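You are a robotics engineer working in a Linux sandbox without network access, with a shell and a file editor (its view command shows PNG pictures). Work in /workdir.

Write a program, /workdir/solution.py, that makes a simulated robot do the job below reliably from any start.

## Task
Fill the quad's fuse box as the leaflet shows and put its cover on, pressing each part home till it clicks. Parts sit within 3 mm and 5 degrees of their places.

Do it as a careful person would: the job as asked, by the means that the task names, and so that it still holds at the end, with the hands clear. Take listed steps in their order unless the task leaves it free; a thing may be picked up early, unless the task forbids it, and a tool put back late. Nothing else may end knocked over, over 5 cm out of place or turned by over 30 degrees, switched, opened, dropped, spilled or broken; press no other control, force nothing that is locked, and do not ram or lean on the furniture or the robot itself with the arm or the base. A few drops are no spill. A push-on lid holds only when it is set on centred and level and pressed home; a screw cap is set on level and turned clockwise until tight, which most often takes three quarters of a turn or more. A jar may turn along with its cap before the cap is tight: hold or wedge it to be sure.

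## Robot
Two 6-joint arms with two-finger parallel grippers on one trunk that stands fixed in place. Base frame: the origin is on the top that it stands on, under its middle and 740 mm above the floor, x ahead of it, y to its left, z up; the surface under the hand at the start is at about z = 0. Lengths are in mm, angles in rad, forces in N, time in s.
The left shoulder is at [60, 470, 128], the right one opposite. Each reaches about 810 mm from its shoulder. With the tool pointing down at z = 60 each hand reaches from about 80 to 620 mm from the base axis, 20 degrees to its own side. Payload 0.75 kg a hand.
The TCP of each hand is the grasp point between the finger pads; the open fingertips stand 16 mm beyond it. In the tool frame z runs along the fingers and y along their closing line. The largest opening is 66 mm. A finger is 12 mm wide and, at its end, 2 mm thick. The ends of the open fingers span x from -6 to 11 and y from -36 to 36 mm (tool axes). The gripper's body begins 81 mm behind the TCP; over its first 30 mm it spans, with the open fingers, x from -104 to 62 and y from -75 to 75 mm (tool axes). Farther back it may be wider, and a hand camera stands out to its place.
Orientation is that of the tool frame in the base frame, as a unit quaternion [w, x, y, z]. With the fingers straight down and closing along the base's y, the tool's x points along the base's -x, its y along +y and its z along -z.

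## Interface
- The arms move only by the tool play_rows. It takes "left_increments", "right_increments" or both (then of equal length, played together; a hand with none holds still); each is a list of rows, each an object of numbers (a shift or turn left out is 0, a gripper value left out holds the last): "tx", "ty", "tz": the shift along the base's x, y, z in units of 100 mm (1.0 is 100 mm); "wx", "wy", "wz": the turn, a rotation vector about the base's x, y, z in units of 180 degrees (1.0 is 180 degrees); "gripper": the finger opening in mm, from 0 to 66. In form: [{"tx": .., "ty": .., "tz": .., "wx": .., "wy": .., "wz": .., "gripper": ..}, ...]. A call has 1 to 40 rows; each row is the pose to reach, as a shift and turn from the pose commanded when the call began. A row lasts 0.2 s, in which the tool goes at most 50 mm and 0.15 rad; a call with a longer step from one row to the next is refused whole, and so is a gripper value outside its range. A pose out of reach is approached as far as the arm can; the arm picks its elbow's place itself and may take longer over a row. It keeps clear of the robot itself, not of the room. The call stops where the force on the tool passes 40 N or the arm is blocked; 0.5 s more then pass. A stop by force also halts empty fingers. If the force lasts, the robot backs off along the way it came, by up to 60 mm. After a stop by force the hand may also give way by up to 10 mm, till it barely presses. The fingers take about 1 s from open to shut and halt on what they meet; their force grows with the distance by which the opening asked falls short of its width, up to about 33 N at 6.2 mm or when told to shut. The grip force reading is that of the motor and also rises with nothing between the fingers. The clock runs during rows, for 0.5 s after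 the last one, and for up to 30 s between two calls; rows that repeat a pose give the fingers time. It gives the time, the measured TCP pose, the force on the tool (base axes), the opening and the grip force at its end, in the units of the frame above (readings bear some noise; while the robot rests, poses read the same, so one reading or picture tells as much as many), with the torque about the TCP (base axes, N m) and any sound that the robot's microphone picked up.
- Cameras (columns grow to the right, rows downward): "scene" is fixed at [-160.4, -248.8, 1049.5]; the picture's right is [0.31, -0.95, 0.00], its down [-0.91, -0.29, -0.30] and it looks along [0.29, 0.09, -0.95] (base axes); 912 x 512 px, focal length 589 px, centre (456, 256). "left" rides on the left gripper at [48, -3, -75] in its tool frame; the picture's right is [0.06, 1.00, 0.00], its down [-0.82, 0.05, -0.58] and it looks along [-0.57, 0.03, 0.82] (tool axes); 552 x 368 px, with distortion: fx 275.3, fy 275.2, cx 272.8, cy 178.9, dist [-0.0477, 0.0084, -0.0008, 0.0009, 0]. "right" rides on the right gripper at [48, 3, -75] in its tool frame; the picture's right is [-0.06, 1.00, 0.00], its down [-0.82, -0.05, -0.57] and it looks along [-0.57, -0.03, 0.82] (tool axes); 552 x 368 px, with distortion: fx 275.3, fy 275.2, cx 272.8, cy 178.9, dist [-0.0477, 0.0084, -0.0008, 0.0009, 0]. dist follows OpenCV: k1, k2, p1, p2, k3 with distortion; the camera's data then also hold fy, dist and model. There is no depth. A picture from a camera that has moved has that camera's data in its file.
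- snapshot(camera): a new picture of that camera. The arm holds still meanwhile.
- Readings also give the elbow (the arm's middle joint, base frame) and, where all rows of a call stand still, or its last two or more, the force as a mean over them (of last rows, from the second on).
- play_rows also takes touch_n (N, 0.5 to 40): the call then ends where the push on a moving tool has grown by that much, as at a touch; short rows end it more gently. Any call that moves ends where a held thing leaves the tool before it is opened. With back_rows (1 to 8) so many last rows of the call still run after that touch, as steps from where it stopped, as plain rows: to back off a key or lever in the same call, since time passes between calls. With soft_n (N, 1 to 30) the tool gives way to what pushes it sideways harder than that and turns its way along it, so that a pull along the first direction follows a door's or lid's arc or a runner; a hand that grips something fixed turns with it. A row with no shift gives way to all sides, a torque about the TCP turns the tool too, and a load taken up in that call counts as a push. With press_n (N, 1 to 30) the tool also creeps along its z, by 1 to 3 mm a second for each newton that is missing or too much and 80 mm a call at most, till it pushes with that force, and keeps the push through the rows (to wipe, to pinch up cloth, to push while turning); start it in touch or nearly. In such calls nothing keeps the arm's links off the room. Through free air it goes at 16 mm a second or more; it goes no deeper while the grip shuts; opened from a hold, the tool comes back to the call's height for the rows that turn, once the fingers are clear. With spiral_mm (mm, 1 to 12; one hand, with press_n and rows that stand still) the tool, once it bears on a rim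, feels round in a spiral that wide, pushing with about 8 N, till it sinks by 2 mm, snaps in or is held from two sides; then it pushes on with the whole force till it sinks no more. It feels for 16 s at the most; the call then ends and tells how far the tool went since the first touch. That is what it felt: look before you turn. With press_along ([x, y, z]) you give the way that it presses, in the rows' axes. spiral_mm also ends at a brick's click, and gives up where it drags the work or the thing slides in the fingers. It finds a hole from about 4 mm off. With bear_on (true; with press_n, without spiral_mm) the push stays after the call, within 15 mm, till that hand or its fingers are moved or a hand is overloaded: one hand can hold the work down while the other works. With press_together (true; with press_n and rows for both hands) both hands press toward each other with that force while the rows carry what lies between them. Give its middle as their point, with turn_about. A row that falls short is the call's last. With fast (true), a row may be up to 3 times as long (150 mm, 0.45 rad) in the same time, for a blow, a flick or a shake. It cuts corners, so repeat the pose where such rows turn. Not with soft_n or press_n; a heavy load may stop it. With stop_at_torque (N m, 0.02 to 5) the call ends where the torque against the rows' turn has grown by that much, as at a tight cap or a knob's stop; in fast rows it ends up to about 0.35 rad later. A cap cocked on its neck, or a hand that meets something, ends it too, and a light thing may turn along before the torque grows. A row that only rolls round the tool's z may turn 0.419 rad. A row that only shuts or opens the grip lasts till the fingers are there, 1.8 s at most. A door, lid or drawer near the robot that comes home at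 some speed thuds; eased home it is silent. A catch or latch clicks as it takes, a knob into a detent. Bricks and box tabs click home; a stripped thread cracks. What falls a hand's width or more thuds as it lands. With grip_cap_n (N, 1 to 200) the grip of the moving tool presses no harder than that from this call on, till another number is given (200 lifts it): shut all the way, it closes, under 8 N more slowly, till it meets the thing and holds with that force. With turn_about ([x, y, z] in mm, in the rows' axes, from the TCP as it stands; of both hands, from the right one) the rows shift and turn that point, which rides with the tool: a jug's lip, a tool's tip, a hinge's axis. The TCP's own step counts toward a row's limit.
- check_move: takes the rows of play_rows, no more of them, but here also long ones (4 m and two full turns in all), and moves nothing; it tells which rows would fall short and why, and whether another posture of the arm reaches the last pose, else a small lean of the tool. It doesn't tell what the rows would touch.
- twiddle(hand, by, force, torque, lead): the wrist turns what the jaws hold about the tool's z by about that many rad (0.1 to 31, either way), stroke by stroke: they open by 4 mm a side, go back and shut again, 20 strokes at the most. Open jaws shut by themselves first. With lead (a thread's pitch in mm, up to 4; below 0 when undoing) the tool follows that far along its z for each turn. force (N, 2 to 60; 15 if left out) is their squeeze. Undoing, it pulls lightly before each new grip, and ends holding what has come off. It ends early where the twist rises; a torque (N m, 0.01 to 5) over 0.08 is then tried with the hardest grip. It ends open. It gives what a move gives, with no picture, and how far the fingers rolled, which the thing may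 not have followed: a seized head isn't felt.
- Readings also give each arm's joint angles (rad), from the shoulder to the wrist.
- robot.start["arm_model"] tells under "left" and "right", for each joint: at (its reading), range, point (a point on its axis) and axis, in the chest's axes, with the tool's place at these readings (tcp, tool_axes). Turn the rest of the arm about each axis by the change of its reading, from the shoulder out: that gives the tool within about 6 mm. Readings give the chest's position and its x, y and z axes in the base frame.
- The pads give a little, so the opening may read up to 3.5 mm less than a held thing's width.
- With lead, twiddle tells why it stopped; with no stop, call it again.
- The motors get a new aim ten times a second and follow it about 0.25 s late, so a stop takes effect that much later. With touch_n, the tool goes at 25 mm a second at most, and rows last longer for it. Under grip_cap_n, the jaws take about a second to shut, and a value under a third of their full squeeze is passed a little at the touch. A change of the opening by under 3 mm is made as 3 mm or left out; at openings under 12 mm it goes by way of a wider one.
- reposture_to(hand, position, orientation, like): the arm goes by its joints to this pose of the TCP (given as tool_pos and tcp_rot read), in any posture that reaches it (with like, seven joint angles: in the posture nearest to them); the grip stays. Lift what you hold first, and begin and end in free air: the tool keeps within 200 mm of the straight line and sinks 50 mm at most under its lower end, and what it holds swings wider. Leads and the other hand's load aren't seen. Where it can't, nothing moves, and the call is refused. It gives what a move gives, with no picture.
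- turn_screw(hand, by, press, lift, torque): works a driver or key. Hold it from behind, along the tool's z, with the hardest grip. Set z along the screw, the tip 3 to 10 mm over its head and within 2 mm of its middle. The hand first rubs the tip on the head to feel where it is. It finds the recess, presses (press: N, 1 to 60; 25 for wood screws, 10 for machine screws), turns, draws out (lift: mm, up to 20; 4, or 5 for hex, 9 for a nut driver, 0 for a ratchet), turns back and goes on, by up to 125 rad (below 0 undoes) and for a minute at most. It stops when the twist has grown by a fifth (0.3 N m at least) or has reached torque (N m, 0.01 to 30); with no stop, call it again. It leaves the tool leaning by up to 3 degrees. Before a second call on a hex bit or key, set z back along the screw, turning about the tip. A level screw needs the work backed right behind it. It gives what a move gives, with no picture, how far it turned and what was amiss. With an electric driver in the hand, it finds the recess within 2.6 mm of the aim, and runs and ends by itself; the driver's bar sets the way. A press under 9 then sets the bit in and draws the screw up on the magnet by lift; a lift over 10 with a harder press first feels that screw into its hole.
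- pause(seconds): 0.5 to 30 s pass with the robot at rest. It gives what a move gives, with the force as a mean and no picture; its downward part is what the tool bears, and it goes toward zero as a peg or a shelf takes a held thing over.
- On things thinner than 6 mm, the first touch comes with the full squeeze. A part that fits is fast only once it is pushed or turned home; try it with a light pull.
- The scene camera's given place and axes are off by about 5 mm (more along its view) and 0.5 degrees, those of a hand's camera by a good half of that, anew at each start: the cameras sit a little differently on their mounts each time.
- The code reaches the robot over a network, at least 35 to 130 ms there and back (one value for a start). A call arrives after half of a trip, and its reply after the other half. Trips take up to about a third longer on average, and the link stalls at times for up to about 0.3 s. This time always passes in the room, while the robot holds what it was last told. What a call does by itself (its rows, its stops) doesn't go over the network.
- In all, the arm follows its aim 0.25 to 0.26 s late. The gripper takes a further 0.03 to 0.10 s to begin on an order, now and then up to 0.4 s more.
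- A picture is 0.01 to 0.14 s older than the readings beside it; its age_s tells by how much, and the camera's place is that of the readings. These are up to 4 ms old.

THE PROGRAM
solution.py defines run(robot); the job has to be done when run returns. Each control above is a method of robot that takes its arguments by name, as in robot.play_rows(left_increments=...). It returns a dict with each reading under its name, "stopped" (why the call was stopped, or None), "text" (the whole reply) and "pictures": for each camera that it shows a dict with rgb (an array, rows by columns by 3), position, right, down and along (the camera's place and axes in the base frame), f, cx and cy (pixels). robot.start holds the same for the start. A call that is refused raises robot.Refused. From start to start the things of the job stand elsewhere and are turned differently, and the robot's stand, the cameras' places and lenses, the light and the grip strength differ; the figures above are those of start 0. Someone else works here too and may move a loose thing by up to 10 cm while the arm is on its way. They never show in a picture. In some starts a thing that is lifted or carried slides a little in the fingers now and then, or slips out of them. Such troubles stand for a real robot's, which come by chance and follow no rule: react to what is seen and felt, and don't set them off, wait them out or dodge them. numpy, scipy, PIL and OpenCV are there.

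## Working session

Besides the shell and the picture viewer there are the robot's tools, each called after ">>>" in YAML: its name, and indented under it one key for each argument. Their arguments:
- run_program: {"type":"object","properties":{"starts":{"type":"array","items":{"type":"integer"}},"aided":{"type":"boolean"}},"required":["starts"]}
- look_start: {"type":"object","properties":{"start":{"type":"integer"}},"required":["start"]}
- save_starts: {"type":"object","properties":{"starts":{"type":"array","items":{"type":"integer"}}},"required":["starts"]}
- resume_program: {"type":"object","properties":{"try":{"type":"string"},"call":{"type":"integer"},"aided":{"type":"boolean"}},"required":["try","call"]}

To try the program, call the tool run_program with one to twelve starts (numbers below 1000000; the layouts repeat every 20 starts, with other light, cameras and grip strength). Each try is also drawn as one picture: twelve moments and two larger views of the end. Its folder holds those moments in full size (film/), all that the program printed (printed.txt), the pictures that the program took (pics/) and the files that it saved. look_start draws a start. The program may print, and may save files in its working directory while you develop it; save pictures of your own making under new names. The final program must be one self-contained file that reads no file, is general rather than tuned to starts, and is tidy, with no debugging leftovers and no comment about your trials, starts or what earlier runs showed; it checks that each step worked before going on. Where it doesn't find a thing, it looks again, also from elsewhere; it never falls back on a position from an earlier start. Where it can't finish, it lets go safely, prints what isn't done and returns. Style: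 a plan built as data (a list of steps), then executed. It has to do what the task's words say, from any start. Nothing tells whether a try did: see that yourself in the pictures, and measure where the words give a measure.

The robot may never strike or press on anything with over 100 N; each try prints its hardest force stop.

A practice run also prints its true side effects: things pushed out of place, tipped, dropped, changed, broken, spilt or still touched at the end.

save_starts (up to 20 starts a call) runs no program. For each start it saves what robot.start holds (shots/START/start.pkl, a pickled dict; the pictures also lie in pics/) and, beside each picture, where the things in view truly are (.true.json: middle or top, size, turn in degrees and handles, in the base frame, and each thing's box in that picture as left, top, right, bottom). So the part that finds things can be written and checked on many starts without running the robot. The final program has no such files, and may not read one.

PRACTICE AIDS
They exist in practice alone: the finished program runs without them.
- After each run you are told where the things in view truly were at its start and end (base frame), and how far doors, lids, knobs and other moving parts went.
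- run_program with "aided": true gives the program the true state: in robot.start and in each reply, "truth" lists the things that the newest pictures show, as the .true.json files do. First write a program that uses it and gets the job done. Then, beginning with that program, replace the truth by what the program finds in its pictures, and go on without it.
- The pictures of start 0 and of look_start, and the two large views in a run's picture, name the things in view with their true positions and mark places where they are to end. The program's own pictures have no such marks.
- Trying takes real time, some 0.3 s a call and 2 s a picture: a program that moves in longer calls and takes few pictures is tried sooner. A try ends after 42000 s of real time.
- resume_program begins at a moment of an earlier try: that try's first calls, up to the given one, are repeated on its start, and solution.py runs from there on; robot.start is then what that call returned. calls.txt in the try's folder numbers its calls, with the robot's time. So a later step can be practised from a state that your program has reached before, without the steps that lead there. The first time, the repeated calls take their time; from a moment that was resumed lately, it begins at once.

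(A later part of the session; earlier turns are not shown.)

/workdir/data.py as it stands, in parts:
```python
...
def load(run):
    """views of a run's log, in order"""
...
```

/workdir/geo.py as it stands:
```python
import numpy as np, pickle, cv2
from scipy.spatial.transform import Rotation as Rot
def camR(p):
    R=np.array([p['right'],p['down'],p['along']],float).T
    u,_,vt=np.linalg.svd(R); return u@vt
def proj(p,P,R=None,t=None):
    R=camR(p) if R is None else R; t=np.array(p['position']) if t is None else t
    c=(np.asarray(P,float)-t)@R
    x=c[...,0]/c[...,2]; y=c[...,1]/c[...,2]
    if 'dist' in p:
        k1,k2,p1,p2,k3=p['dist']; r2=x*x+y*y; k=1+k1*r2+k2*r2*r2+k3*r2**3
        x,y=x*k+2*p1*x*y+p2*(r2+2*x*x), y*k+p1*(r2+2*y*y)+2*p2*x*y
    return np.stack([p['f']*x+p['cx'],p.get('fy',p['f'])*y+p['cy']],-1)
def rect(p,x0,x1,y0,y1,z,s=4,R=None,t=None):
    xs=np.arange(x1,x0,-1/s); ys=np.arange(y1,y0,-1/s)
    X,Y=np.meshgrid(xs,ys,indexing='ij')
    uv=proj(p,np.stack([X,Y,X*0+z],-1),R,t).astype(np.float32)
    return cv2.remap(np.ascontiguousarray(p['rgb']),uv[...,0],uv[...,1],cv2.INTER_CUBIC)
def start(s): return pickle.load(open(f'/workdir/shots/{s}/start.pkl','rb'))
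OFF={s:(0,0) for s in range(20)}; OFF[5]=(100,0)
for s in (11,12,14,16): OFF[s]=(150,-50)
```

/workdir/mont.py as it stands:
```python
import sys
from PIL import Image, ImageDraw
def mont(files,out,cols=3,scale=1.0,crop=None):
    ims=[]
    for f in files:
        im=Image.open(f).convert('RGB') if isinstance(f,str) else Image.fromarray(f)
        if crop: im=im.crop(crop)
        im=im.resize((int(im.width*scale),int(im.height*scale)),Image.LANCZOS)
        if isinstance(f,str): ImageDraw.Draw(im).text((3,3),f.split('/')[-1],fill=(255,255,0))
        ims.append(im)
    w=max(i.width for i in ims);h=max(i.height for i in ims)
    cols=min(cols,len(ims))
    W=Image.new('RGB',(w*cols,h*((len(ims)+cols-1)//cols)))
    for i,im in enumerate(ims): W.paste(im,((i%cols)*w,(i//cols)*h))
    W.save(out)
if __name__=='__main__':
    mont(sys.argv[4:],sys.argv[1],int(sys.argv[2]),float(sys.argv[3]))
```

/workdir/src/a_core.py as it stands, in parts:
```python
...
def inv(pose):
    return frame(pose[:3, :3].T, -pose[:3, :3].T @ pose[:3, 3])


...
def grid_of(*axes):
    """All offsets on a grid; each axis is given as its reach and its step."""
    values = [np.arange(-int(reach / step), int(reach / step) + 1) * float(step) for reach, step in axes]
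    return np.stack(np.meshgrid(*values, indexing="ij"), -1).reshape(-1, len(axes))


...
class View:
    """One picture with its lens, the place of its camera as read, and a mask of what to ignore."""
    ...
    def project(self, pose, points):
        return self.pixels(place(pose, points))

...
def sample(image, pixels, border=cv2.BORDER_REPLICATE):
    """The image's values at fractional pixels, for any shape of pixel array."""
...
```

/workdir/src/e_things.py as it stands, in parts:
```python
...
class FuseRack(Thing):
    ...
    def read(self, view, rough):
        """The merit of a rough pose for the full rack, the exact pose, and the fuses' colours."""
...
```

```bash
cd /workdir && cat src/d_arm.py src/e_things.py
```

```text
# ---------------------------------------------------------------- the arms

class Stuck(Exception):
    """A step didn't work out."""


class Slipped(Stuck):
    """The part has left the fingers."""


class Lost(Stuck):
    """A thing isn't where it was thought to be."""

    def __init__(self, thing):
        super().__init__(f"the {thing.name} isn't where it was seen")
        self.thing = thing


def between(start, goal):
    """The shift and the turn, in the base's axes, that lead from one pose to another."""
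    return np.r_[goal[:3, 3] - start[:3, 3], Rotation.from_matrix(goal[:3, :3] @ start[:3, :3].T).as_rotvec()]


def advanced(pose, way):
    return frame(Rotation.from_rotvec(way[3:]).as_matrix() @ pose[:3, :3], pose[:3, 3] + way[:3])


def row_of(way):
    return dict(zip(("tx", "ty", "tz", "wx", "wy", "wz"), (way / np.repeat([100, np.pi], 3)).tolist()))


class Hand:
    """One arm, steered in joint space so that the friction's dead band can be allowed for.

    All poses are in the frame of the readings; `tips` is where the hand's camera sees the
    fingertips, in the tool's frame, so that fingers and things share the camera's errors.
    """

    GIVE = np.array([2.5, 2.5, 2.0, 3.0, 3.0, 3.0]) / 1e6  # rad for each N mm on a joint

    def __init__(self, robot, side):
        self.robot, self.side, start = robot, side, robot.start
        model = start["arm_model"][side]
        chest = frame(np.array(start["chest axes"]).T, start["chest position"])
        self.used = [i for i, axis in enumerate(model["axis"]) if np.linalg.norm(axis) > 0.5]
        axes = np.array(model["axis"])[self.used] @ chest[:3, :3].T
        self.axes = axes / np.linalg.norm(axes, axis=1, keepdims=True)
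        self.pivots = place(chest, np.array(model["point"])[self.used])
        self.zero = np.array(model["at"])[self.used]
        self.rest = chest @ frame(Rotation.from_matrix(np.array(model["tool_axes"]).T).as_matrix(), model["tcp"])
        self.shoulder = self.pivots[1]
        self.outward = np.sign(self.shoulder[1])
        self.take(start)
        self.command, self.slack = self.pose, np.zeros(6)
        view = View(start["pictures"][side])
        self.mount, self.looks = inv(view.pose) @ self.pose, 0
        self.seen_tips = find_fingers(view, self.mount @ TIP, self.opening)[0]
        self.least_opening, self.touching, self.clicked = 0.0, False, False

    @property
    def tips(self):
        return inv(self.mount) @ self.seen_tips

    def take(self, reply):
        self.reply = reply
        self.pose = reading_pose(reply, self.side)
        self.opening = reply[self.side + "_opening"]
        self.force = np.array(reply.get(self.side + "_mean force", reply[self.side + "_force"]), float)
        self.joints = self.solve(self.pose, np.array(reply[self.side + "_joint angles"])[self.used])

    def chain(self, joints):
        """The tool's pose at these joint angles and its Jacobian."""
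        pose, lines = np.eye(4), []
        turns = Rotation.from_rotvec(self.axes * (joints - self.zero)[:, None]).as_matrix()
        for axis, pivot, rot in zip(self.axes, self.pivots, turns):
            lines.append((pose[:3, :3] @ axis, place(pose, pivot)))
            pose = pose @ frame(rot, pivot - rot @ pivot)
        pose = pose @ self.rest
        axes, pivots = np.array(lines).transpose(1, 0, 2)
        return pose, np.c_[np.cross(axes, pose[:3, 3] - pivots), axes].T

    def solve(self, pose, joints):
        scale = np.repeat([1, 200], 3)
        for _ in range(30):
            now, jacobian = self.chain(joints)
            error, jacobian = between(now, pose) * scale, jacobian * scale[:, None]
            if np.abs(error).max() < 0.005:
                break
            step = np.linalg.solve(jacobian.T @ jacobian + 4 * np.eye(6), jacobian.T @ error)
            joints = joints + step / max(1, np.abs(step).max() / 0.3)
        return joints

    def reaches(self, *poses, spare=20):
        """Whether the arm reaches these poses, even if they lie that much nearer or farther."""
        rows = []
        for pose, extra in itertools.product(poses, (-spare, spare)):
            away = pose[:2, 3] - self.shoulder[:2]
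            rows.append(row_of(between(self.command, shift(*(extra * away / np.linalg.norm(away))) @ pose)))
        return "would fall short" not in self.robot.check_move(**{self.side + "_increments": rows})["text"]

    def band(self, joints):
        """How far friction keeps each joint behind its command."""
        wrist = place(self.chain(joints)[0], (0, 0, -150))
        reach = np.linalg.norm((wrist - self.shoulder)[:2])
        return np.array([2.6, 4 + 0.029 * reach, 6, 2, 2.5, 3.5]) / 1000

    def play(self, commands, grip=None, slack=None):
        """Plays commanded poses as rows; a stop is a fault unless a touch is expected."""
        path, lag = [], self.lag
        self.slack = self.slack if slack is None else slack
        for last, command in zip([self.command] + commands, commands):
            way = between(last, command)
            count = int(max(np.linalg.norm(way[:3]) / 48, np.linalg.norm(way[3:]) / 0.14)) + 1
            path += [advanced(last, way * part) for part in np.arange(1, count + 1) / count]
        while path:
            rows = [row_of(between(self.command, pose)) for pose in path[:40]]
            if grip is not None:
                rows[0]["gripper"] = float(grip)
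            self.take(self.robot.play_rows(**{self.side + "_increments": rows}))
            self.command, path, stopped = path[len(rows) - 1], path[40:], self.reply["stopped"]
            self.clicked |= any(sound in str(self.reply.get("heard")) for sound in ("snap", "click"))
            if stopped:
                self.command, self.slack, path = self.pose, np.zeros(6), []
            elif "out of reach" in self.reply["text"]:
                self.command, self.slack, path = advanced(self.pose, lag), np.zeros(6), []
            if self.opening < self.least_opening:
                self.least_opening = 0.0
                raise Slipped("it slipped out of the fingers")
            if stopped and not self.touching:
                raise Stuck(stopped)

    @property
    def lag(self):
        """How far the tool is behind its command, friction aside."""
        return between(self.chain(self.joints + self.slack)[0], self.command)

    def follow(self, poses, grip=None, push=(0, 0, 0)):
        """Takes the tool through these poses, each joint led by its dead band, adding a push in N."""
        joints, slack, commands = self.joints, self.slack, []
        give = self.GIVE * (self.chain(joints)[1][:3].T @ push)
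        for pose in poses:
            goal = self.solve(pose, joints)
            moving = ((goal - joints) * slack > 0) | (np.abs(goal - joints) > 0.0008)
            slack = np.where(moving, np.sign(goal - joints) * self.band(goal), slack)
            joints = np.where(moving, goal, joints)
            commands.append(advanced(self.chain(joints + slack + give)[0], self.lag))
        self.play(commands, grip, slack)

    def move(self, goal, grip=None, pace=35.0):
        """A straight move that eases in and out."""
        start, way = self.pose, between(self.pose, goal)
        count = min(30, int(np.ceil(1.5 * max(np.linalg.norm(way[:3]) / pace, np.linalg.norm(way[3:]) / 0.11))) + 1)
        parts = np.arange(1, count + 1) / count
        self.follow([advanced(start, way * part ** 2 * (3 - 2 * part)) for part in parts], grip)

    def settle(self, goal, within, below=1.5, tries=5):
        """Moves to the goal till the fingertips are that near to it, sideways and in height."""
        for _ in range(tries):
            self.move(goal, pace=15)
            miss = (self.pose @ self.tips - goal @ self.tips)[:3, 3]
            if np.linalg.norm(miss[:2]) < within and abs(miss[2]) < below:
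                break
        if np.linalg.norm(miss) > 6 + within + below:
            raise Stuck("the hand doesn't get there")

    def relax(self, lag):
        """Stays in place and stops pushing; lag is what it was in free air."""
        self.play([advanced(self.pose, lag)] * 2, slack=np.zeros(6))

    def grip(self, opening):
        self.least_opening = 0.0
        self.play([self.command], opening)

    def look(self):
        """Takes a picture; the tool's place in the camera's frame is the mean over all of them."""
        view = View(self.robot.snapshot(camera=self.side)["pictures"][self.side])
        self.looks += 1
        self.mount = blend(self.mount, inv(view.pose) @ self.pose, 1 / self.looks)
        return view

    def fingers(self, view):
        return finger_mask(view, self.seen_tips, self.opening)


# ---------------------------------------------------------------- the things on the bench

# How far a pose may be off, in mm and rad.
LOOSE, NEAR = (18, 18, 12, 0.06, 0.06, 0.08), (4, 4, 4, 0.03, 0.03, 0.03)
AGAIN, CLOSE = (2.5, 2.5, 2.5, 0.012, 0.012, 0.012), (1, 1, 1, 0.006, 0.006, 0.006)


def upright(pose, height):
    return shift(pose[0, 3], pose[1, 3], height) @ turn("z", np.degrees(np.arctan2(pose[1, 0], pose[0, 0])))


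def tilt(pose):
    return np.degrees(np.arccos(np.clip(pose[2, 2], -1, 1)))


class Thing:
    """Something that stands on the bench, the parts that it bears, and its pose as each hand saw it."""

    turns = range(-90, 90, 10)

    def __init__(self, name, blocks, height, parts=()):
        self.name, self.blocks, self.height, self.parts = name, blocks, height, dict(parts)
        self.guess, self.poses = None, {}

    def shape(self, parts=None):
        return self.blocks + [b for y, body in (parts or self.parts).items() for b in moved(body, y=y)]

    def pose(self, hand):
        return self.poses.get(hand.side, self.guess)

    def appraise(self, view, pose):
        """Improves a rough pose in a picture from afar, and scores it."""
        return match(view, pose, self.shape(), (6, 6, 6, 0.04, 0.04, 0.08), (5, 2.5))

    def search(self, view, prior, spread):
        """Rough poses to start a fit from; rows of like parts can mislead a wide search, so it has several."""
        return [match(view, prior @ shift(y=y), self.shape(), spread)[0] for y in ((0, -35, 35) if spread is LOOSE else (0,))]

    def fit(self, view, pose, prior, spread):
        """The exact pose in a picture from near by, and its merit, which is above zero for a true fit."""
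        pose, share = track(view, pose, prior, spread, self.shape())
        return pose, self.merit(share, fitness(view, pose, self.shape()))

    @staticmethod
    def merit(share, like):
        return share + like if share > 0.58 and like > 0.55 else -1.0


class Box(Thing):
    turns = range(-180, 180, 12)

    def search(self, view, prior, spread):
        roughs = super().search(view, prior, spread)
        free = SLOT_RIMS[~hidden(inv(prior)[:3, 3], SLOT_RIMS + (0, 0, 0.1), self.shape())]
        return roughs + [match_lines(view, rough, NEAR, free, YELLOWNESS) for rough in [prior] + roughs]

    def fit(self, view, pose, prior, spread):
        """Where free slots should show, they have to."""
        pose, share = track(view, pose, prior, spread, self.shape(), slots=True)
        merit, slots = self.merit(share, fitness(view, pose, self.shape())), slot_marks(view, pose, 2, self.shape())[3]
        found = ((slots > 0).sum() + 2) / (len(slots) + 4)
        return pose, merit + found if found > 0.3 else -1.0

    def veiled(self):
        """The box as it shows through the cover: only by the parts in it."""
        thing = Thing(self.name, [BOX[0]._replace(skip=PAINT)], self.height, self.parts)
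        thing.guess, thing.poses = self.guess, self.poses
        return thing


class FuseRack(Thing):
    colours = None

    def appraise(self, view, pose):
        pose, score = super().appraise(view, pose)
        colours = None if self.colours else read_colours(view, pose)[0]
        if colours:
            score = max(score, fitness(view, pose, self.shape(self.fuses(colours))))
        return pose, score

    @staticmethod
    def fuses(colours):
        return {y: fuse(COLOURS[name]) for y, name in colours.items()}

    def read(self, view, rough):
        """The merit of a rough pose for the full rack, the exact pose, and the fuses' colours."""
        colours, doubt = read_colours(view, rough)
        if colours is None:
            return -1.0, rough, None
        shape = self.shape(self.fuses(colours))
        pose, share = track(view, rough, rough, LOOSE, shape)
        return share + fitness(view, pose, shape) - doubt, pose, colours

    def place_of(self, part):
        return next(y for y, name in self.colours.items() if name == part.colour)


class RelayRack(Thing):
    def place_of(self, part):
        if not self.parts:
            raise Stuck("there is no relay left")
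        return max(self.parts)

    def reversed(self, view, pose, y):
        """Whether this relay's white stripe, which marks its key, lies on the other side."""
        near, far = (np.median(sample(view.rgb, view.project(pose, grid_of((1, 1), (8, 1), (0, 1)) + (x, y, 25))))
                     for x in (-10.7, 10.7))
        return far > 1.15 * near


class Cover(Thing):
    def place_of(self, part):
        return 0

    def appraise(self, view, pose):
        """Much on the bench is as grey as the cover, so its red rim and its top's edges have to show too."""
        pose, score = super().appraise(view, pose)
        if score < 0.45:
            return pose, score
        scores = []
        for y in (0, -30, 30):
            rough = match_lines(view, pose @ shift(y=y), (5, 15, 8, 0.04, 0.03, 0.06), RIM[0], REDNESS)
            fine = track_cover(view, rough, rough, (4, 8, 8, 0.04, 0.04, 0.04))[0]
            rim, crown = edge_marks(view, fine, RIM, 2, 0.6, "red"), edge_marks(view, fine, CROWN, 2, 1.8)
            lines = [closeness(marks, misfits(view, fine, marks) / 1.5) for marks in (rim, rim, crown)]
            shown = min(1, np.sqrt(len(rim[0]) / 100))
            scores.append((fine, 0.06 + shown * np.mean(lines + [fitness(view, fine, self.shape())])))
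        return max(scores, key=lambda one: one[1])

    def search(self, view, prior, spread):
        roughs = super().search(view, prior, spread) if spread is LOOSE else [prior]
        return [pose for rough in roughs for pose in match_rim(view, rough, (4, 8, 6, 0.07, 0.02, 0.03))]

    def fit(self, view, pose, prior, spread):
        pose, share = track_cover(view, pose, prior, spread)
        return pose, share if share > 0.7 else -1.0


# prongs: how far a part goes into its seat; entry: how far in it surely has found the way; pad: the height on it at which the fingers hold it;
# opening: how wide they come down over it, from hover; lean: the tool's best lean for seeing it;
# extras: what shows of it once it is lifted.
Kind = namedtuple("Kind", "source prongs entry width pad opening hover lean extras")
FUSE_KIND = Kind("fuses", prongs=12.7, entry=4, width=29, pad=13, opening=44, hover=60, lean=0, extras=BLADES)
RELAY_KIND = Kind("relays", prongs=11, entry=4, width=27.5, pad=12, opening=42, hover=60, lean=14, extras=[])
COVER_KIND = Kind("cover", prongs=LEDGE, entry=7, width=50, pad=31, opening=66, hover=90, lean=0, extras=[])
Part = namedtuple("Part", "name kind colour body seat")
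```

```bash
cd /workdir && cat src/f_job.py
```

```text
# ---------------------------------------------------------------- the work

# Lookouts over the bench for either hand: how far ahead, how far to its own side, and the lean.
LOOKOUTS = ((220, 250, 15), (220, 50, 0), (300, 450, 15), (380, 250, 15), (380, 50, 0))
# Where to feel for the slots when a part lands beside them, in mm from the first aim.
PROBES = ((0, 0), (0, 1), (0, -1), (1.3, -0.5), (1.3, 0.6), (-1.3, 0.6), (-1.3, -0.5), (0, -1.9), (0, 1.9))
LEANS = (0, 5, 10, 15, 20, 25, 30, 35)
TOUCH, BUMP, SIDEWAYS, HARDEST = 7.0, 12.0, 27.0, 35.0


class Job:
    def __init__(self, robot):
        self.robot = robot
        self.hands = [Hand(robot, "left"), Hand(robot, "right")]
        self.box = Box("fuse box", BOX, BOX_HEIGHT)
        self.sources = {
            "fuses": FuseRack("fuse rack", FUSE_RACK, RACK_HEIGHT, {y: fuse(None) for y in FUSE_PLACES}),
            "relays": RelayRack("relay rack", RELAY_RACK, RACK_HEIGHT, {y: RELAY for y in RELAY_PLACES}),
            "cover": Cover("cover", COVER + bench(40, 102, 0), 0)}
        self.views, self.redone = {}, set()
        self.hand = self.grasp = self.held = self.back = None
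        self.nudge = np.zeros(2)

    # ------------------------------------------------------------ getting about

    @staticmethod
    def lookout(hand, ahead, aside, lean):
        return (shift(ahead, aside * hand.outward, 330) @ turn("x", lean * hand.outward)
                @ turn("z", -90 * hand.outward) @ DOWN)

    def clear(self, but=None):
        """Takes the hands up and out to their own sides."""
        for hand in self.hands:
            rest = self.lookout(hand, 250, 400, 0)
            if hand is not but and np.linalg.norm((hand.pose - rest)[:3, 3]) > 40:
                hand.move(rest)

    def travel(self, goal, grip=None):
        self.clear(self.hand)
        self.hand.move(shift(z=15) @ goal, grip)
        self.hand.move(goal)

    def withdraw(self):
        """Takes the working hand straight up out of whatever it is at."""
        hand = self.hand
        if hand is not None and hand.pose[2, 3] < 200:
            hand.touching = True
            hand.move(shift(z=12) @ hand.pose, pace=8)
            hand.touching = False
            hand.move(shift(z=45) @ hand.pose, pace=15)

    # ------------------------------------------------------------ finding things

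    def view_from(self, hand, lookout):
        if (hand, lookout) not in self.views:
            self.clear(hand)
            if hand is None:
                view = View(self.robot.snapshot(camera="scene")["pictures"]["scene"])
            else:
                hand.move(self.lookout(hand, *lookout), 66)
                view = hand.look()
                view = view.without(hand.fingers(view))
            self.views[hand, lookout] = view
        return self.views[hand, lookout]

    def survey(self, thing):
        """Looks from one place after another till the pictures agree on where the thing stands."""
        others = [other for other in (self.box, *self.sources.values()) if other is not thing and other.guess is not None]
        stations = [(hand, lookout) for lookout in LOOKOUTS for hand in self.hands]
        if thing.guess is not None:
            self.views.clear()
            stations.sort(key=lambda one: np.linalg.norm(
                place(self.lookout(one[0], *one[1]), (-100, 0, 330)) - thing.guess[:3, 3]))
        hits = []
        for number, station in enumerate([(None, None)] + stations):
            view = self.view_from(*station)
            for other in others:
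                pose, score = match(view, inv(view.pose) @ other.guess, other.shape(), LOOSE, (8, 4))
                if score > 0.55:
                    view = view.without(shade(view, pose, [b for b in other.shape() if b.colour != WOOD], 1))
            for pose in sweep(view, thing.shape(), thing.height, thing.turns):
                pose, score = thing.appraise(view, pose)
                pose = upright(view.pose @ pose, thing.height)
                if score > 0.55 and all(np.linalg.norm((pose - other.guess)[:2, 3]) > 40 for other in others):
                    hits.append((score - 0.55, number, pose))
            self.note("survey", thing, station, hits, number)
            thing.guess, thing.poses = self.agreed(hits, thing.guess), {}
            if any(thing.guess is hit[2] for hit in hits):
                return
        raise Stuck(f"the {thing.name} is nowhere to be seen")

    @staticmethod
    def agreed(hits, otherwise):
        """The sighting that the pictures bear out well, and clearly better than any other."""
        def near(one, other):
            return np.linalg.norm((one[2] - other[2])[:2, 3]) < 50

        def evidence(hit, among):
            return sum({one[1]: one[0] for one in sorted(among, key=lambda one: one[0]) if near(hit, one)}.values())

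        if not hits:
            return otherwise
        best = max(hits, key=lambda hit: evidence(hit, hits) + hit[0] / 10)
        rest = [hit for hit in hits if not near(hit, best)]
        rival = max((evidence(hit, rest) for hit in rest), default=0)
        return best[2] if evidence(best, hits) > max(0.24, rival + 0.12) else otherwise

    def see(self, thing, spread, view=None):
        """Updates the thing's pose from a picture of the working hand's camera."""
        hand = self.hand
        view = view or hand.look()
        view = view.without(hand.fingers(view))
        prior = inv(view.pose) @ thing.pose(hand)
        for wide in ([spread, LOOSE] if hand.side in thing.poses else [LOOSE]):
            starts = [prior] + thing.search(view, prior, wide if wide is LOOSE else NEAR)
            fits = [thing.fit(view, start, prior, wide) for start in starts]
            pose, merit = max(fits, key=lambda fit: fit[1] - min(0.25, 0.01 * np.sum((untwist(inv(prior) @ fit[0]) / wide) ** 2)))
            self.note("see", thing, view, pose, merit, wide, prior)
            if merit > 0 and tilt(view.pose @ pose) < 10:
                thing.poses[hand.side] = view.pose @ pose
                return view
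        raise Lost(thing)

    def read_rack(self):
        """Looks along the fuse rack from its end to tell the fuses by their colours."""
        rack = self.sources["fuses"]
        self.hand = min(self.hands, key=lambda hand: np.linalg.norm(hand.shoulder - rack.guess[:3, 3]))
        facing = np.sign(place(inv(rack.guess), self.hand.shoulder)[1])
        for back in (100, 160, 40):
            over = rack.guess @ shift(y=back * facing, z=160)
            poses = (over @ self.tool_over(facing, lean) for lean in (-15, 0, 15, 30))
            self.travel(next(filter(self.hand.reaches, poses), self.hand.pose), 66)
            view = self.hand.look()
            view = view.without(self.hand.fingers(view))
            priors = [inv(view.pose) @ rack.guess @ shift(y=y) for y in range(-90, 91, 20)]
            reads = [rack.read(view, match(view, prior, rack.shape(), LOOSE)[0]) for prior in priors]
            merit, pose, colours = max(reads, key=lambda one: one[0])
            self.note("colours", colours, round(merit, 2), untwist(inv(rack.guess) @ view.pose @ pose)[:3].round(), [round(r[0], 2) for r in reads])
            if merit > 1.15:
                rack.colours, rack.parts, rack.poses[self.hand.side] = colours, rack.fuses(colours), view.pose @ pose
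                rack.guess = upright(view.pose @ pose, rack.height)
                return
        raise Lost(rack)

    # ------------------------------------------------------------ picking a part up

    def tool_over(self, facing, lean):
        """The tool's pose with the pads on a frame's origin, closing along its x, looking against facing."""
        return turn("x", -lean * facing) @ turn("z", -90 * facing) @ DOWN @ shift(z=7) @ inv(self.hand.tips)

    @staticmethod
    def backed(distance):
        """The tool's step back from a thing that keeps the thing in the camera's view."""
        return shift(x=0.2 * distance, z=-distance)

    def choose_grasp(self, part, source, y):
        """Picks the hand, and its pose in the part's frame, with the best lean that leaves some reach to spare.

        Returns how far from its middle the part has to be held, which only the cover allows.
        """
        hands = sorted(self.hands, key=lambda hand: np.linalg.norm(hand.shoulder - place(source.guess, (0, y, 0))))
        leans = sorted(LEANS, key=lambda lean: abs(lean - part.kind.lean))
        choices = [(spare, lean, 0) for spare in (22, 8) for lean in leans] + [(8, -5, 0), (8, -10, 0)]
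        if part.kind is COVER_KIND:
            choices += [(14, -10, 30), (14, -10, 45), (8, -10, 60), (4, -20, 65)]
        else:
            choices += [(8, -15, 0), (6, -20, 0), (2, -25, 0)]
        for hand, (spare, lean, along) in itertools.product(hands, choices):
            self.clear(hand)
            origin, seat = source.pose(hand) @ shift(y=y), self.box.pose(hand) @ part.seat
            facing = np.sign(place(inv(seat), hand.shoulder)[1])
            self.hand = hand
            self.grasp = shift(y=-facing * along, z=part.kind.pad) @ self.tool_over(facing, lean)
            if hand.reaches(origin @ self.grasp @ self.backed(part.kind.hover), origin @ self.grasp,
                            seat @ shift(z=40) @ self.grasp, seat @ self.grasp @ self.backed(75), spare=spare):
                return -facing * along
        raise Stuck("it is out of reach")

    def take(self, part):
        kind, source = part.kind, self.sources[part.kind.source]
        if source is self.sources["fuses"] and not source.colours:
            self.read_rack()
        y = source.place_of(part)
        along = self.choose_grasp(part, source, y)
        hand, self.views = self.hand, {}
        if not along:
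            self.travel(self.box.pose(hand) @ part.seat @ self.grasp @ self.backed(75), 66)
            self.see(self.box, NEAR)

        def over(height):
            return source.pose(hand) @ shift(y=y) @ self.grasp @ self.backed(height)

        def look_down(height, leeway):
            view = self.see(source, NEAR)
            if np.linalg.norm((over(height) - hand.pose)[:2, 3]) > leeway:
                source.guess = upright(source.pose(hand), source.height)
                raise Stuck(f"the {source.name} has been moved")
            return view

        self.travel(over(kind.hover), kind.opening)
        view = look_down(kind.hover, 50)
        if kind is RELAY_KIND and source.reversed(view, inv(view.pose) @ source.pose(hand), y):
            source.guess, source.poses = source.guess @ turn("z", 180), {}
            source.parts = {-at: body for at, body in source.parts.items()}
            raise Stuck("it stands the other way round")
        hand.settle(over(kind.hover), 5, 3)
        for height, leeway in ((35, 15), (12, 8)):
            hand.settle(over(height), 1 + height / 20, 3)
            look_down(height, leeway)
        hand.settle(over(0), 0.8)
        hand.grip(0)
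        if not -4.5 < hand.opening - kind.width < 1.5:
            hand.grip(kind.opening)
            raise Stuck("the fingers didn't close on it")
        hand.least_opening, self.held, self.nudge = kind.width - 6, inv(self.grasp), np.zeros(2)
        self.back = part._replace(seat=shift(y=y + 1.2 * along))
        source.parts.pop(y, None)
        start, up = hand.pose, source.pose(hand)[:3, 2]
        for height in (8, 18, 62):
            hand.move(shift(*(height * up)) @ start, pace=15)
        self.feel(part, hand.look())
        self.note("lifted", hand, part)
        if along:
            self.put_back()
            raise Stuck("it had to be moved into reach first")

    def feel(self, part, view, low=False):
        """Updates where the part sits in the hand. Low in its seat little of it shows, so it counts for less."""
        hand, prior = self.hand, self.hand.mount @ self.held
        if part.kind is COVER_KIND:
            pose, merit = find_held_cover(view, prior)
        else:
            if hand.side in self.box.poses:
                nearer = {y: body for y, body in self.box.parts.items() if (y - part.seat[1, 3]) * self.grasp[1, 0] > 0}
                blocks = [b for y, body in nearer.items() for b in moved(body, y=y)]
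                view = view.without(shade(view, inv(view.pose) @ self.box.pose(hand), blocks, 3))
            pad = place(inv(self.held) @ hand.tips, (0, 0, -7))
            pose, merit = find_held(view, prior, pad, part.body, part.kind.extras * (not low))
        corners = grid_of((14, 14), (4, 4), (12, 12)) + (0, 0, 12)
        still = np.abs(view.project(pose, corners) - view.project(prior, corners)).max() < 1
        self.note("feel", part, view, pose, merit, hand, still)
        if merit < (0.7 if part.kind is COVER_KIND else 0.5):
            raise Stuck("it doesn't show clearly in the fingers")
        share = 0.35 if still else 1
        if low:
            share = min(share, np.radians(4) / (abs(untwist(inv(prior) @ pose)[3]) + 1e-6))
        self.held = inv(hand.mount) @ blend(prior, pose, share)

    # ------------------------------------------------------------ putting a part in

    def seat(self, part):
        return (self.sources[part.kind.source] if part is self.back else self.box).pose(self.hand) @ part.seat

    def offset(self, part):
        """Where the held part's lowest point is from its seat: across, along and above."""
        pose = inv(self.seat(part)) @ self.hand.pose @ self.held
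        tip = place(pose, (0, 0, 0 if part.kind is COVER_KIND else -part.kind.prongs))
        return tip[:2], pose[2, 3]

    def over_seat(self, part, height, aim=(0, 0)):
        return self.seat(part) @ shift(*aim, height) @ inv(self.held)

    def aim(self, part):
        """Brings the part down to just over its seat, looking at both on the way."""
        hand, kind = self.hand, part.kind
        slant = (inv(self.held)[1, 2] - np.clip(inv(self.held)[1, 2], -0.17, 0.17)) * (kind is not COVER_KIND)
        for height, back, spread in ((52, 90, AGAIN), (33, 65, AGAIN), (14, 0, CLOSE), (5, 0, CLOSE)):
            hover = self.over_seat(part, kind.prongs + height, self.nudge - (0, back * slant))
            if height > 40:
                self.travel(hover)
            hand.settle(hover, 0.5 + height / 12, 2.2 + height / 10, 4)
            if hand.force[2] > BUMP:
                raise Stuck("it bumped into something")
            view = hand.look()
            if kind is COVER_KIND:
                if height > 40:
                    self.feel(part, view)
                elif abs(self.tipped(view)) > 1.5:
                    raise Stuck("it moved in the fingers")
                self.see(self.box.veiled(), spread, through_cover(view, hand.mount @ self.held))
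            else:
                self.feel(part, view)
                self.see(self.box, spread, view.without(shade(view, hand.mount @ self.held, part.body + kind.extras)))
            self.note("hover", hand, part)

    def tipped(self, view):
        """By how many degrees the cover has tipped in the fingers, going by its top's edges alone."""
        prior = self.hand.mount @ self.held
        starts = [prior @ shift(z=COVER_KIND.pad) @ turn("x", degrees) @ shift(z=-COVER_KIND.pad) for degrees in (0, -3, 3)]
        pose, share = max((track_cover(view, start, prior, (0.1, 0.3, 0.4, 0.05, 0.002, 0.002), False) for start in starts),
                          key=lambda fit: round(fit[1], 1))
        change = untwist(inv(prior) @ pose)
        self.note("shifted", view, pose, share, change)
        if share < 0.45 or abs(change[2]) > 1.5:
            raise Stuck("it moved in the fingers")
        return np.degrees(change[3])

    def sink(self, part, aim, step, stalled):
        """One step down toward the seat; tells whether the part followed."""
        height, down = self.offset(part)[1], -self.seat(part)[:3, 2]
        self.hand.follow([self.over_seat(part, height - step, aim)] * 3, push=down * 2.5 * stalled)
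        self.note("sink", self.hand, part, aim)
        return height - self.offset(part)[1] > min(0.4, 0.5 * max(step, 0.4))

    def eased(self, part, aim):
        """Gives up an aim that the seat pushes back against."""
        force = (self.hand.force @ self.seat(part)[:3, :3])[:2]
        excess = force - np.clip(force, -TOUCH, TOUCH)
        return np.where(excess == 0, aim, self.offset(part)[0] + np.clip(0.1 * excess, -0.8, 0.8))

    def enter(self, part):
        """Lowers the part into the mouth of its seat, feeling about for it where it lands beside it."""
        hand, probes, aim, followed, patience = self.hand, iter(PROBES + self.nudge), self.nudge, True, 0
        for _ in range(60):
            offset, height = self.offset(part)
            if height < part.kind.prongs - part.kind.entry:
                return (aim + offset) / 2
            aim = self.eased(part, aim)
            miss = np.linalg.norm((offset - aim) / (1.4, 1))
            if hand.force[2] > TOUCH and not followed:
                patience -= 1
                if patience < 0 or miss < 0.45:
                    aim, patience = np.array(next(probes, (np.nan, 0))), 2
                if np.isnan(aim[0]):
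                    break
                followed = self.sink(part, aim, -0.3 * (hand.force[2] > TOUCH + 3), False)
            else:
                step = 1.5 if miss < 0.7 and hand.force[2] < TOUCH else 0.6
                followed = self.sink(part, aim, step, not followed and hand.force[2] < TOUCH)
        raise Stuck("it doesn't find its way in")

    def push_home(self, part, aim, hardest):
        """Pushes on till there is a click, yielding a little to the seat but not so far as to tip the part."""
        hand, followed = self.hand, True
        for _ in range(45):
            offset, height = self.offset(part)
            jammed = hand.force[2] > hardest or np.linalg.norm(hand.force[:2]) > SIDEWAYS or hand.reply["stopped"]
            if hand.clicked or jammed or height < -4:
                break
            aim = self.eased(part, aim)
            given = np.clip((offset - aim) / 2, (-1, -0.2), (1, 0.2))
            followed = self.sink(part, aim + given, 2 if followed and hand.force[2] < 5 else 1, not followed)
        return hand.clicked

    def confirm_entry(self, part):
        """Looks whether the part went in itself, rather than giving way in the fingers."""
        view = self.hand.look()
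        if part.kind is COVER_KIND:
            degrees = self.tipped(view)
            if self.offset(part)[1] + 87 * abs(np.radians(degrees)) > LEDGE - 2:
                self.nudge = np.clip(self.nudge + (0, 0.9 * np.sign(degrees)), -2, 2)
                raise Stuck("it caught on the box's edge")
        else:
            self.feel(part, view, low=True)
            if self.offset(part)[1] > part.kind.prongs - 2:
                raise Stuck("it caught beside its slots")

    @contextlib.contextmanager
    def in_touch(self):
        """Lets the hand bear on things, and takes its push off again afterwards."""
        hand = self.hand
        lag, hand.clicked, hand.touching = hand.lag, False, True
        try:
            yield
        finally:
            hand.relax(lag)
            hand.touching = False

    def insert(self, part):
        with self.in_touch():
            slack = self.enter(part) - self.offset(part)[0]
            self.confirm_entry(part)
            self.push_home(part, self.offset(part)[0] + slack, HARDEST)
        self.note("relaxed", self.hand, part)
        if not self.hand.clicked:
            raise Stuck("it doesn't click")
        if part.kind is not COVER_KIND and part.name not in self.redone and self.crookedness(part) > 3.3:
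            self.redone.add(part.name)
            with contextlib.suppress(Slipped):  # If the fingers slide off, it stays where it clicked.
                self.withdraw()
                raise Stuck("it sat crooked")

    def crookedness(self, part):
        """The clicked part's angle to its seat, in degrees."""
        with contextlib.suppress(Stuck):
            self.feel(part, self.hand.look(), low=True)
        self.note("clicked", self.hand, part)
        return tilt(inv(self.seat(part)) @ self.hand.pose @ self.held)

    def release(self, part):
        self.hand.grip(part.kind.opening)
        self.held = None
        self.withdraw()

    def fit(self, part):
        if self.held is None:
            self.take(part)
        self.aim(part)
        self.insert(part)
        self.release(part)
        if part.kind is not COVER_KIND:
            self.box.parts[part.seat[1, 3]] = seated(part.body)

    # ------------------------------------------------------------ trying again

    def put_back(self):
        """Returns the held part to where it came from."""
        part, source = self.back, self.sources[self.back.kind.source]
        self.withdraw()
        self.travel(self.over_seat(part, part.kind.prongs + 45))
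        self.hand.settle(self.over_seat(part, part.kind.prongs + 5), 0.8)
        self.nudge = np.zeros(2)
        with self.in_touch():
            self.push_home(part, self.enter(part), BUMP)
        self.release(part)
        if part.kind is COVER_KIND:
            source.guess, source.poses = upright(self.seat(part), 0), {self.hand.side: self.seat(part)}
        else:
            source.parts[part.seat[1, 3]] = part.body

    def attempt(self, action, *arguments):
        """Does a step, starting it over after a fault; tells what is wrong if it can't be done."""
        trouble = None
        for number in range(8):
            try:
                if trouble:
                    self.recover(trouble, afresh=number % 3 == 0)
                action(self, *arguments)
                return None
            except (Stuck, self.robot.Refused, ValueError, cv2.error) as fault:
                trouble = fault
                self.note("fault", fault)
        return trouble

    def recover(self, trouble, afresh):
        if isinstance(trouble, Slipped):
            self.held = None
        self.withdraw()
        if self.held is not None and (afresh or abs(place(self.grasp @ self.hand.tips, (0, 0, 0))[1]) > 15):
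            self.put_back()
        if isinstance(trouble, Lost) and self.held is None:
            self.survey(trouble.thing)

    def give_up(self):
        """Sets down whatever is held and takes the hands clear."""
        for action in (Job.withdraw, Job.put_back, Job.clear):
            with contextlib.suppress(Stuck, self.robot.Refused):
                if action is not Job.put_back or self.held is not None:
                    action(self)

    def find(self, name):
        self.survey(self.sources.get(name, self.box))


def plan():
    """The leaflet's steps, in its order."""
    fuses = [Part(name + " fuse", FUSE_KIND, name, fuse(COLOURS[name]), shift(y=FUSE_WAYS[name]))
             for name in ("yellow", "red", "green", "orange", "blue")]
    relays = [Part(name + " relay", RELAY_KIND, None, RELAY, shift(y=y)) for name, y in zip(("winch", "lamps"), RELAY_WAYS)]
    cover = Part("cover", COVER_KIND, None, COVER, shift(z=-LEDGE))
    return ([("find the " + name, Job.find, name) for name in ("box", "fuses", "relays")]
            + [("fit the " + part.name, Job.fit, part) for part in fuses + relays]
            + [("find the cover", Job.find, "cover"), ("fit the cover", Job.fit, cover), ("take the hands clear", Job.clear)])


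def run(robot):
    job, steps = Job(robot), plan()
    for number, (_, *step) in enumerate(steps):
        trouble = job.attempt(*step)
        if trouble:
            job.give_up()
            print(f"Stopped: {trouble}. Not done:", ", ".join(left[0] for left in steps[number:-1]))
            return
    print("The fuse box is filled and covered.")
```

```bash
cd /workdir && cat s5.py; echo ------; cat s4.py; echo ------; cat t_drop.py; echo ------; cat dev.py; echo -----; cat dbg.py; echo ------; cat data.py; ls runs | tail -12; ls shots | head -40 | tr '\n' ' '
```

```text
exec(open('data.py').read())
ims=[]
for r in sorted(glob.glob("runs/029_*")):
    vs=load(r[5:]); v=vs[-1]; b=bareness(v,BENCH).reshape(75,109)
    ims.append(cv2.resize(np.repeat(((b+1)*127).astype(np.uint8)[::-1,::-1,None],3,2),None,fx=3,fy=3,interpolation=0))
mont(ims,'v/a.png',4,1)
------
exec(open('data.py').read())
start,log=pickle.load(open('runs/029_start1020/log.pkl','rb'))
class R: pass
r=R(); r.start=start
h=Hand(r,'right'); rng=np.array(start['arm_model']['right']['range'])[h.used]
def tool(lean): return turn("x", -lean) @ turn("z", -90) @ DOWN @ shift(z=7) @ inv(h.tips)
for rad in (180,220,260,300,350,400,450,500,550,600):
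    s=''
    for lean,z in ((-45,13),(-38,13),(-38,80),(-30,13),(0,13),(45,23),(52,23),(52,80),(60,23)):
        p=shift(60,-470+rad,z)@turn('z',180)@tool(lean)
        q=h.solve(p,np.array([1.57,0.3,1.5,0,1.2,0])); q=h.solve(p,q)
        ok=np.abs(between(h.chain(q)[0],p)).max()<1; m=np.minimum(q-rng[:,0],rng[:,1]-q)
        s+=f' {lean}@{z}:'+(f'{m.min():5.2f}j{m.argmin()}' if ok else '   no  ')
    print(rad,s)
------

def _drop(job, part):
    rng=np.random.default_rng(int(os.getcwd().split('start')[-1])*2+len(part.name)%2+(part.name[0]=='w'))
    job.take(part); hand=job.hand
    goal=shift(z=15)@job.over_seat(part,63)
    start,way=hand.pose,between(hand.pose,goal)
    n=9; parts=np.arange(1,n+1)/n
    rows=[row_of(between(hand.command,advanced(advanced(start,way*p**2*(3-2*p)),hand.lag))) for p in parts]
    k=int(rng.integers(0,7)); rows[k]['gripper']=34.
    hand.take(job.robot.play_rows(**{hand.side+'_increments':rows})); hand.command=hand.pose; hand.slack=np.zeros(6); hand.least_opening=0
    job.held=None
    job.withdraw()
    tr=[t for t in hand.reply['truth'] if 'relay' in t['name']]
    job.clear(); r=job.robot.snapshot(camera='scene')
    tr=[t for t in r['truth'] if 'relay' in t['name']]
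    print('drop',k,[(t['centre'],t['tilt'],t['yaw']) for t in tr])
    mid=(job.box.pose(hand)[:3,3]+job.sources['relays'].pose(hand)[:3,3])/2
    for dx,dy,z in ((20,-20,200),(40,-60,150)):
        job.travel(shift(mid[0]+dx,mid[1]+dy,z)@turn('z',90)@DOWN,66); hand.look()
    new=[t for t in tr if not any(np.linalg.norm(np.subtract(t['centre'],o))<6 for o in SEEN) and (abs(t['centre'][2]-26)>1 or t['tilt'])]
    for t in new[:1]:
        SEEN.append(t['centre'])
        for yaw,z in ((90,110),(45,85)):
            p=shift(t['centre'][0],t['centre'][1],z)@turn('z',yaw)@DOWN@shift(x=12)
            if hand.reaches(p,spare=2): job.travel(p,50); hand.look()
SEEN=[]
_plan=plan
def plan():
    s=_plan()
    return [s[0],s[2]]+[(a,_drop,c) for a,b,c in s[8:10]]+[s[-1]]
------

NOTES=[]
def _truth(job,hand,part):
    key=part.colour or part.name.split()[-1]
    tr=[t for t in hand.reply.get('truth',[]) or [] if key in t['name']]
    return sorted(tr,key=lambda t:np.linalg.norm(t['centre']-hand.pose[:3,3]))[:1]
def _note(self,tag,*a):
    n=len(self.robot.log); P=lambda *x: print(n,' '.join(' '.join(map(str,x)).split()),file=LOG,flush=True)
    if tag=='see':
        thing,view,pose,merit,wide,prior=a
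        sl=slot_marks(view,pose,2,thing.shape())[3] if isinstance(thing,Box) else np.zeros(0)
        P(f'see {thing.name} m {merit:.2f} w {wide[0]} sl {(sl>0).sum()//2}/{len(sl)//2}',pd(inv(prior)@pose).round(1))
        draw(view,[(pose,CROWN),(pose,RIM)] if thing.name=='cover' else [(pose,thing.shape())],f'd{n:03d}_see')
        NOTES.append((n,tag,thing.name,view.pose@pose,view.pose@prior,merit,list(thing.parts),len(thing.blocks)==1,self.held))
    elif tag=='feel':
        part,view,pose,share,hand,still=a
        P(f'feel {part.name} s {share:.2f} {"S"*int(still)}',pd(self.grasp@inv(hand.mount)@pose).round(1),hand.opening)
        draw(view,[(pose,CROWN),(pose,RIM)] if part.name=='cover' else [(pose,part.body+part.kind.extras)],f'd{n:03d}_feel')
        NOTES.append((n,tag,part.name,inv(hand.mount)@pose,self.held,share,self.grasp,hand.mount,np.packbits(view.mask>.5)))
    elif tag=='shifted':
        view,pose,share,change=a; P(f'shifted s {share:.2f}',change[:3].round(1),np.degrees(change[3:]).round(1)); draw(view,[(pose,CROWN)],f'd{n:03d}_shift')
    elif tag=='survey':
        thing,station,hits,number=a; P('survey',thing.name,station[0] and station[0].side,station[1],[(round(h[0]+.55,2),*h[2][:2,3].round().astype(int).tolist()) for h in hits if h[1]==number])
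    elif tag in('colours','fault'):
        P(tag,*a)
        if tag=='fault': print(n,'FAULT',str(a[0])[:100])
    else:
        hand,part=a[:2]; Q=inv(self.seat(part))@hand.pose@self.held; off,h=self.offset(part)
        P(tag,*([a[2].round(1)] if len(a)>2 else []),off.round(1),'h',h.round(1),pd(Q)[3:].round(1),hand.force.round(0),hand.reply.get('heard') or '',*[(t['centre'],t['tilt'],t['yaw']) for t in _truth(self,hand,part)],(hand.reply['stopped'] or '')[-90:])
        NOTES.append((n,tag,part.name,off,h,pd(Q),hand.force,hand.reply.get('heard')))
Job.note=_note
_play=Hand.play
def _play2(self,commands,grip=None,slack=None):
    try: _play(self,commands,grip,slack)
    finally:
        r=self.reply; n=len(self.robot.log)
        if 'out of reach' in r['text']: print(n,'SHORT',[l for l in r['text'].split('\n') if 'out of reach' in l][0][55:],file=LOG)
        if r.get('heard') not in (None,'snap'): print(n,'HEARD',r['heard'])
        NOTES.append((n,'play',self.side,self.lag,self.pose,self.joints,self.touching,r['stopped']))
Hand.play=_play2
_run=run
def run(robot):
    global LOG
    LOG=open('notes.txt','w'); robot=Rec(robot)
    try: _run(robot); robot.snapshot(camera='scene')
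    finally: import resource; print('MB',resource.getrusage(0).ru_maxrss//1024,end=' '); robot.save(); pickle.dump(NOTES,open('notes.pkl','wb')); print('cpu',round(os.times()[0]))
-----


import pickle, os
np.set_printoptions(precision=2,suppress=True,linewidth=220)
class Rec:
    def __init__(s,robot): s.r=robot; s.start=robot.start; s.Refused=robot.Refused; s.log=[]; s.f=open('log.tmp','wb')
    def __getattr__(s,n):
        def f(**k):
            r=getattr(s.r,n)(**k); s.log.append(n); pickle.dump((n,k,r),s.f); return r
        return f
    def save(s):
        s.f.close(); f=open('log.tmp','rb'); pickle.dump((s.start,[pickle.load(f) for _ in s.log]),open('log.pkl','wb')); os.remove('log.tmp')
def draw(view,items,name,s=2):
    im=cv2.resize((255*(view.rgb/255.)**.75).astype(np.uint8),None,fx=s,fy=s,interpolation=cv2.INTER_CUBIC)
    for k,(pose,blocks) in enumerate(items):
        edges=block_edges(view,pose,blocks,2.5) if isinstance(blocks,list) else blocks
        here,al,n,_=edge_frames(view,pose,*edges)
        for p,a in zip(here,al):
            if abs(p).max()<2000: cv2.line(im,tuple((((p-a*1.+.5)*s-.5)*16).astype(int).tolist()),tuple((((p+a*1.+.5)*s-.5)*16).astype(int).tolist()),[(0,255,255),(255,0,255),(255,255,255)][k%3],1,cv2.LINE_AA,4)
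    if name: cv2.imwrite(name+".jpg",im[...,::-1])
    return im
def pd(T):
    u=untwist(T); return np.r_[u[:3],np.degrees(u[3:])]
------
import pickle,glob,time,sys
for f in sorted(glob.glob('/workdir/src/[a-z]_*.py')): exec(compile(open(f).read(),f,'exec'))
exec(open('/workdir/dbg.py').read())
from geo import OFF
from mont import mont
def load(run):
    """views of a run's log, in order"""
    start,log=pickle.load(open(f'/workdir/runs/{run}/log.pkl','rb'))
    tips={}
    for side in ('left','right'):
        v=View(start['pictures'][side]); tool=inv(v.pose)@reading_pose(start,side)
        P,s=find_fingers(v,tool@TIP,start[side+'_opening']); tips[side]=inv(tool)@P
    last=start; out=[]
    for i,(n,k,r) in enumerate(log):
        if n=='snapshot':
            side=k['camera']; v=View(r['pictures'][side]); v.side=side; v.truth=r.get('truth'); v.call=i
            if side=='scene': v.mask=np.zeros((v.height,v.width),np.float32)
            else:
                v.tool=inv(v.pose)@reading_pose(last,side); v.opening=last[side+'_opening']; v.tips=tips[side]; v.mask=finger_mask(v,v.tool@tips[side],v.opening); v.reply=last
            out.append(v)
        elif 'left_tool_pos' in r: last=r
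    return out
028_start1028
028_start1029
028_start1030
028_start1031
029_start1020
029_start1021
029_start1022
029_start1023
029_start1024
029_start1025
029_start1031
029_start1032
0 1 10 11 12 13 14 15 16 17 18 19 2 3 4 5 6 7 8 9 
```

```bash
cd /workdir && cat s1.py; python - <<'E'
import pickle,glob
s=pickle.load(open(sorted(glob.glob('shots/*/start.pkl'))[0],'rb'))
print(s['arm_model']['right']['range'])
E
```

```text
exec(open('data.py').read())
if __name__=='__main__':
  res=[]
  for r in sorted(glob.glob("runs/029_*"))[int(sys.argv[1])::2]:
    vs=load(r[5:]); on=False
    for v in vs:
        if v.side=='scene' and v.call>20: on=True
        if v.side=='scene' or not on or not (abs(v.opening-50)<1.5 or v.pose[2,3]>215 and v.opening>60 and v.pose[2,3]<300): continue
        c=[('S' if b is ON_SIDE else 'H' if b is ON_HEAD else 'P',b,p,0,m,0) for m,b,p in find_strays(v)]; tr=[t for t in v.truth if 'relay' in t['name']]
        res.append((r,v.call,v.pose,tr,c))
        s=''
        for name,blocks,pose,share,like,sc in c[:5]:
            W=v.pose@pose; d=[np.linalg.norm(W[:2,3]-t['centre'][:2]) for t in tr]; 
            lab='-' if not d or min(d)>45 else {0:'P',90:'S',180:'H'}[int(round(tr[np.argmin(d)]['tilt']/90)*90)]
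            s+=f' {name}{lab}{like*100:.0f}'
        print(r[-2:],v.call,int(v.pose[2,3]),s,flush=True)
  pickle.dump(res,open('v/s1_%s.pkl'%sys.argv[1],'wb'))
[[-3.05433, 3.05433], [-1.81514, 1.22173], [0.0, 0.0], [0.03491, 3.10669], [-3.05433, 3.05433], [-1.8326, 2.19911], [-3.05433, 3.05433]]
```

```bash
cd /workdir && python - <<'E'
exec(open('data.py').read())
ims=[]
for s in (0,5,11,3):
    st=pickle.load(open(f'shots/{s}/start.pkl','rb')); v=View(st['pictures']['scene'])
    g=grid_of((450,2.5),(750,2.5),(0,1))+(200,0,0)
    px=v.project(inv(v.pose),g); im=sample(v.rgb,px,cv2.BORDER_CONSTANT).reshape(361,601,3)[::-1,::-1].astype(np.uint8).copy()
    for x in range(-200,601,100):
        for y in range(-700,701,100): cv2.circle(im,(int((750-y)/2.5),int((650-x)/2.5)),3 if x==0 or y==0 else 1,(255,0,0),-1)
    ims.append(im)
mont(ims,'v/a.png',2,1)
E
```

```text
(no output)
```

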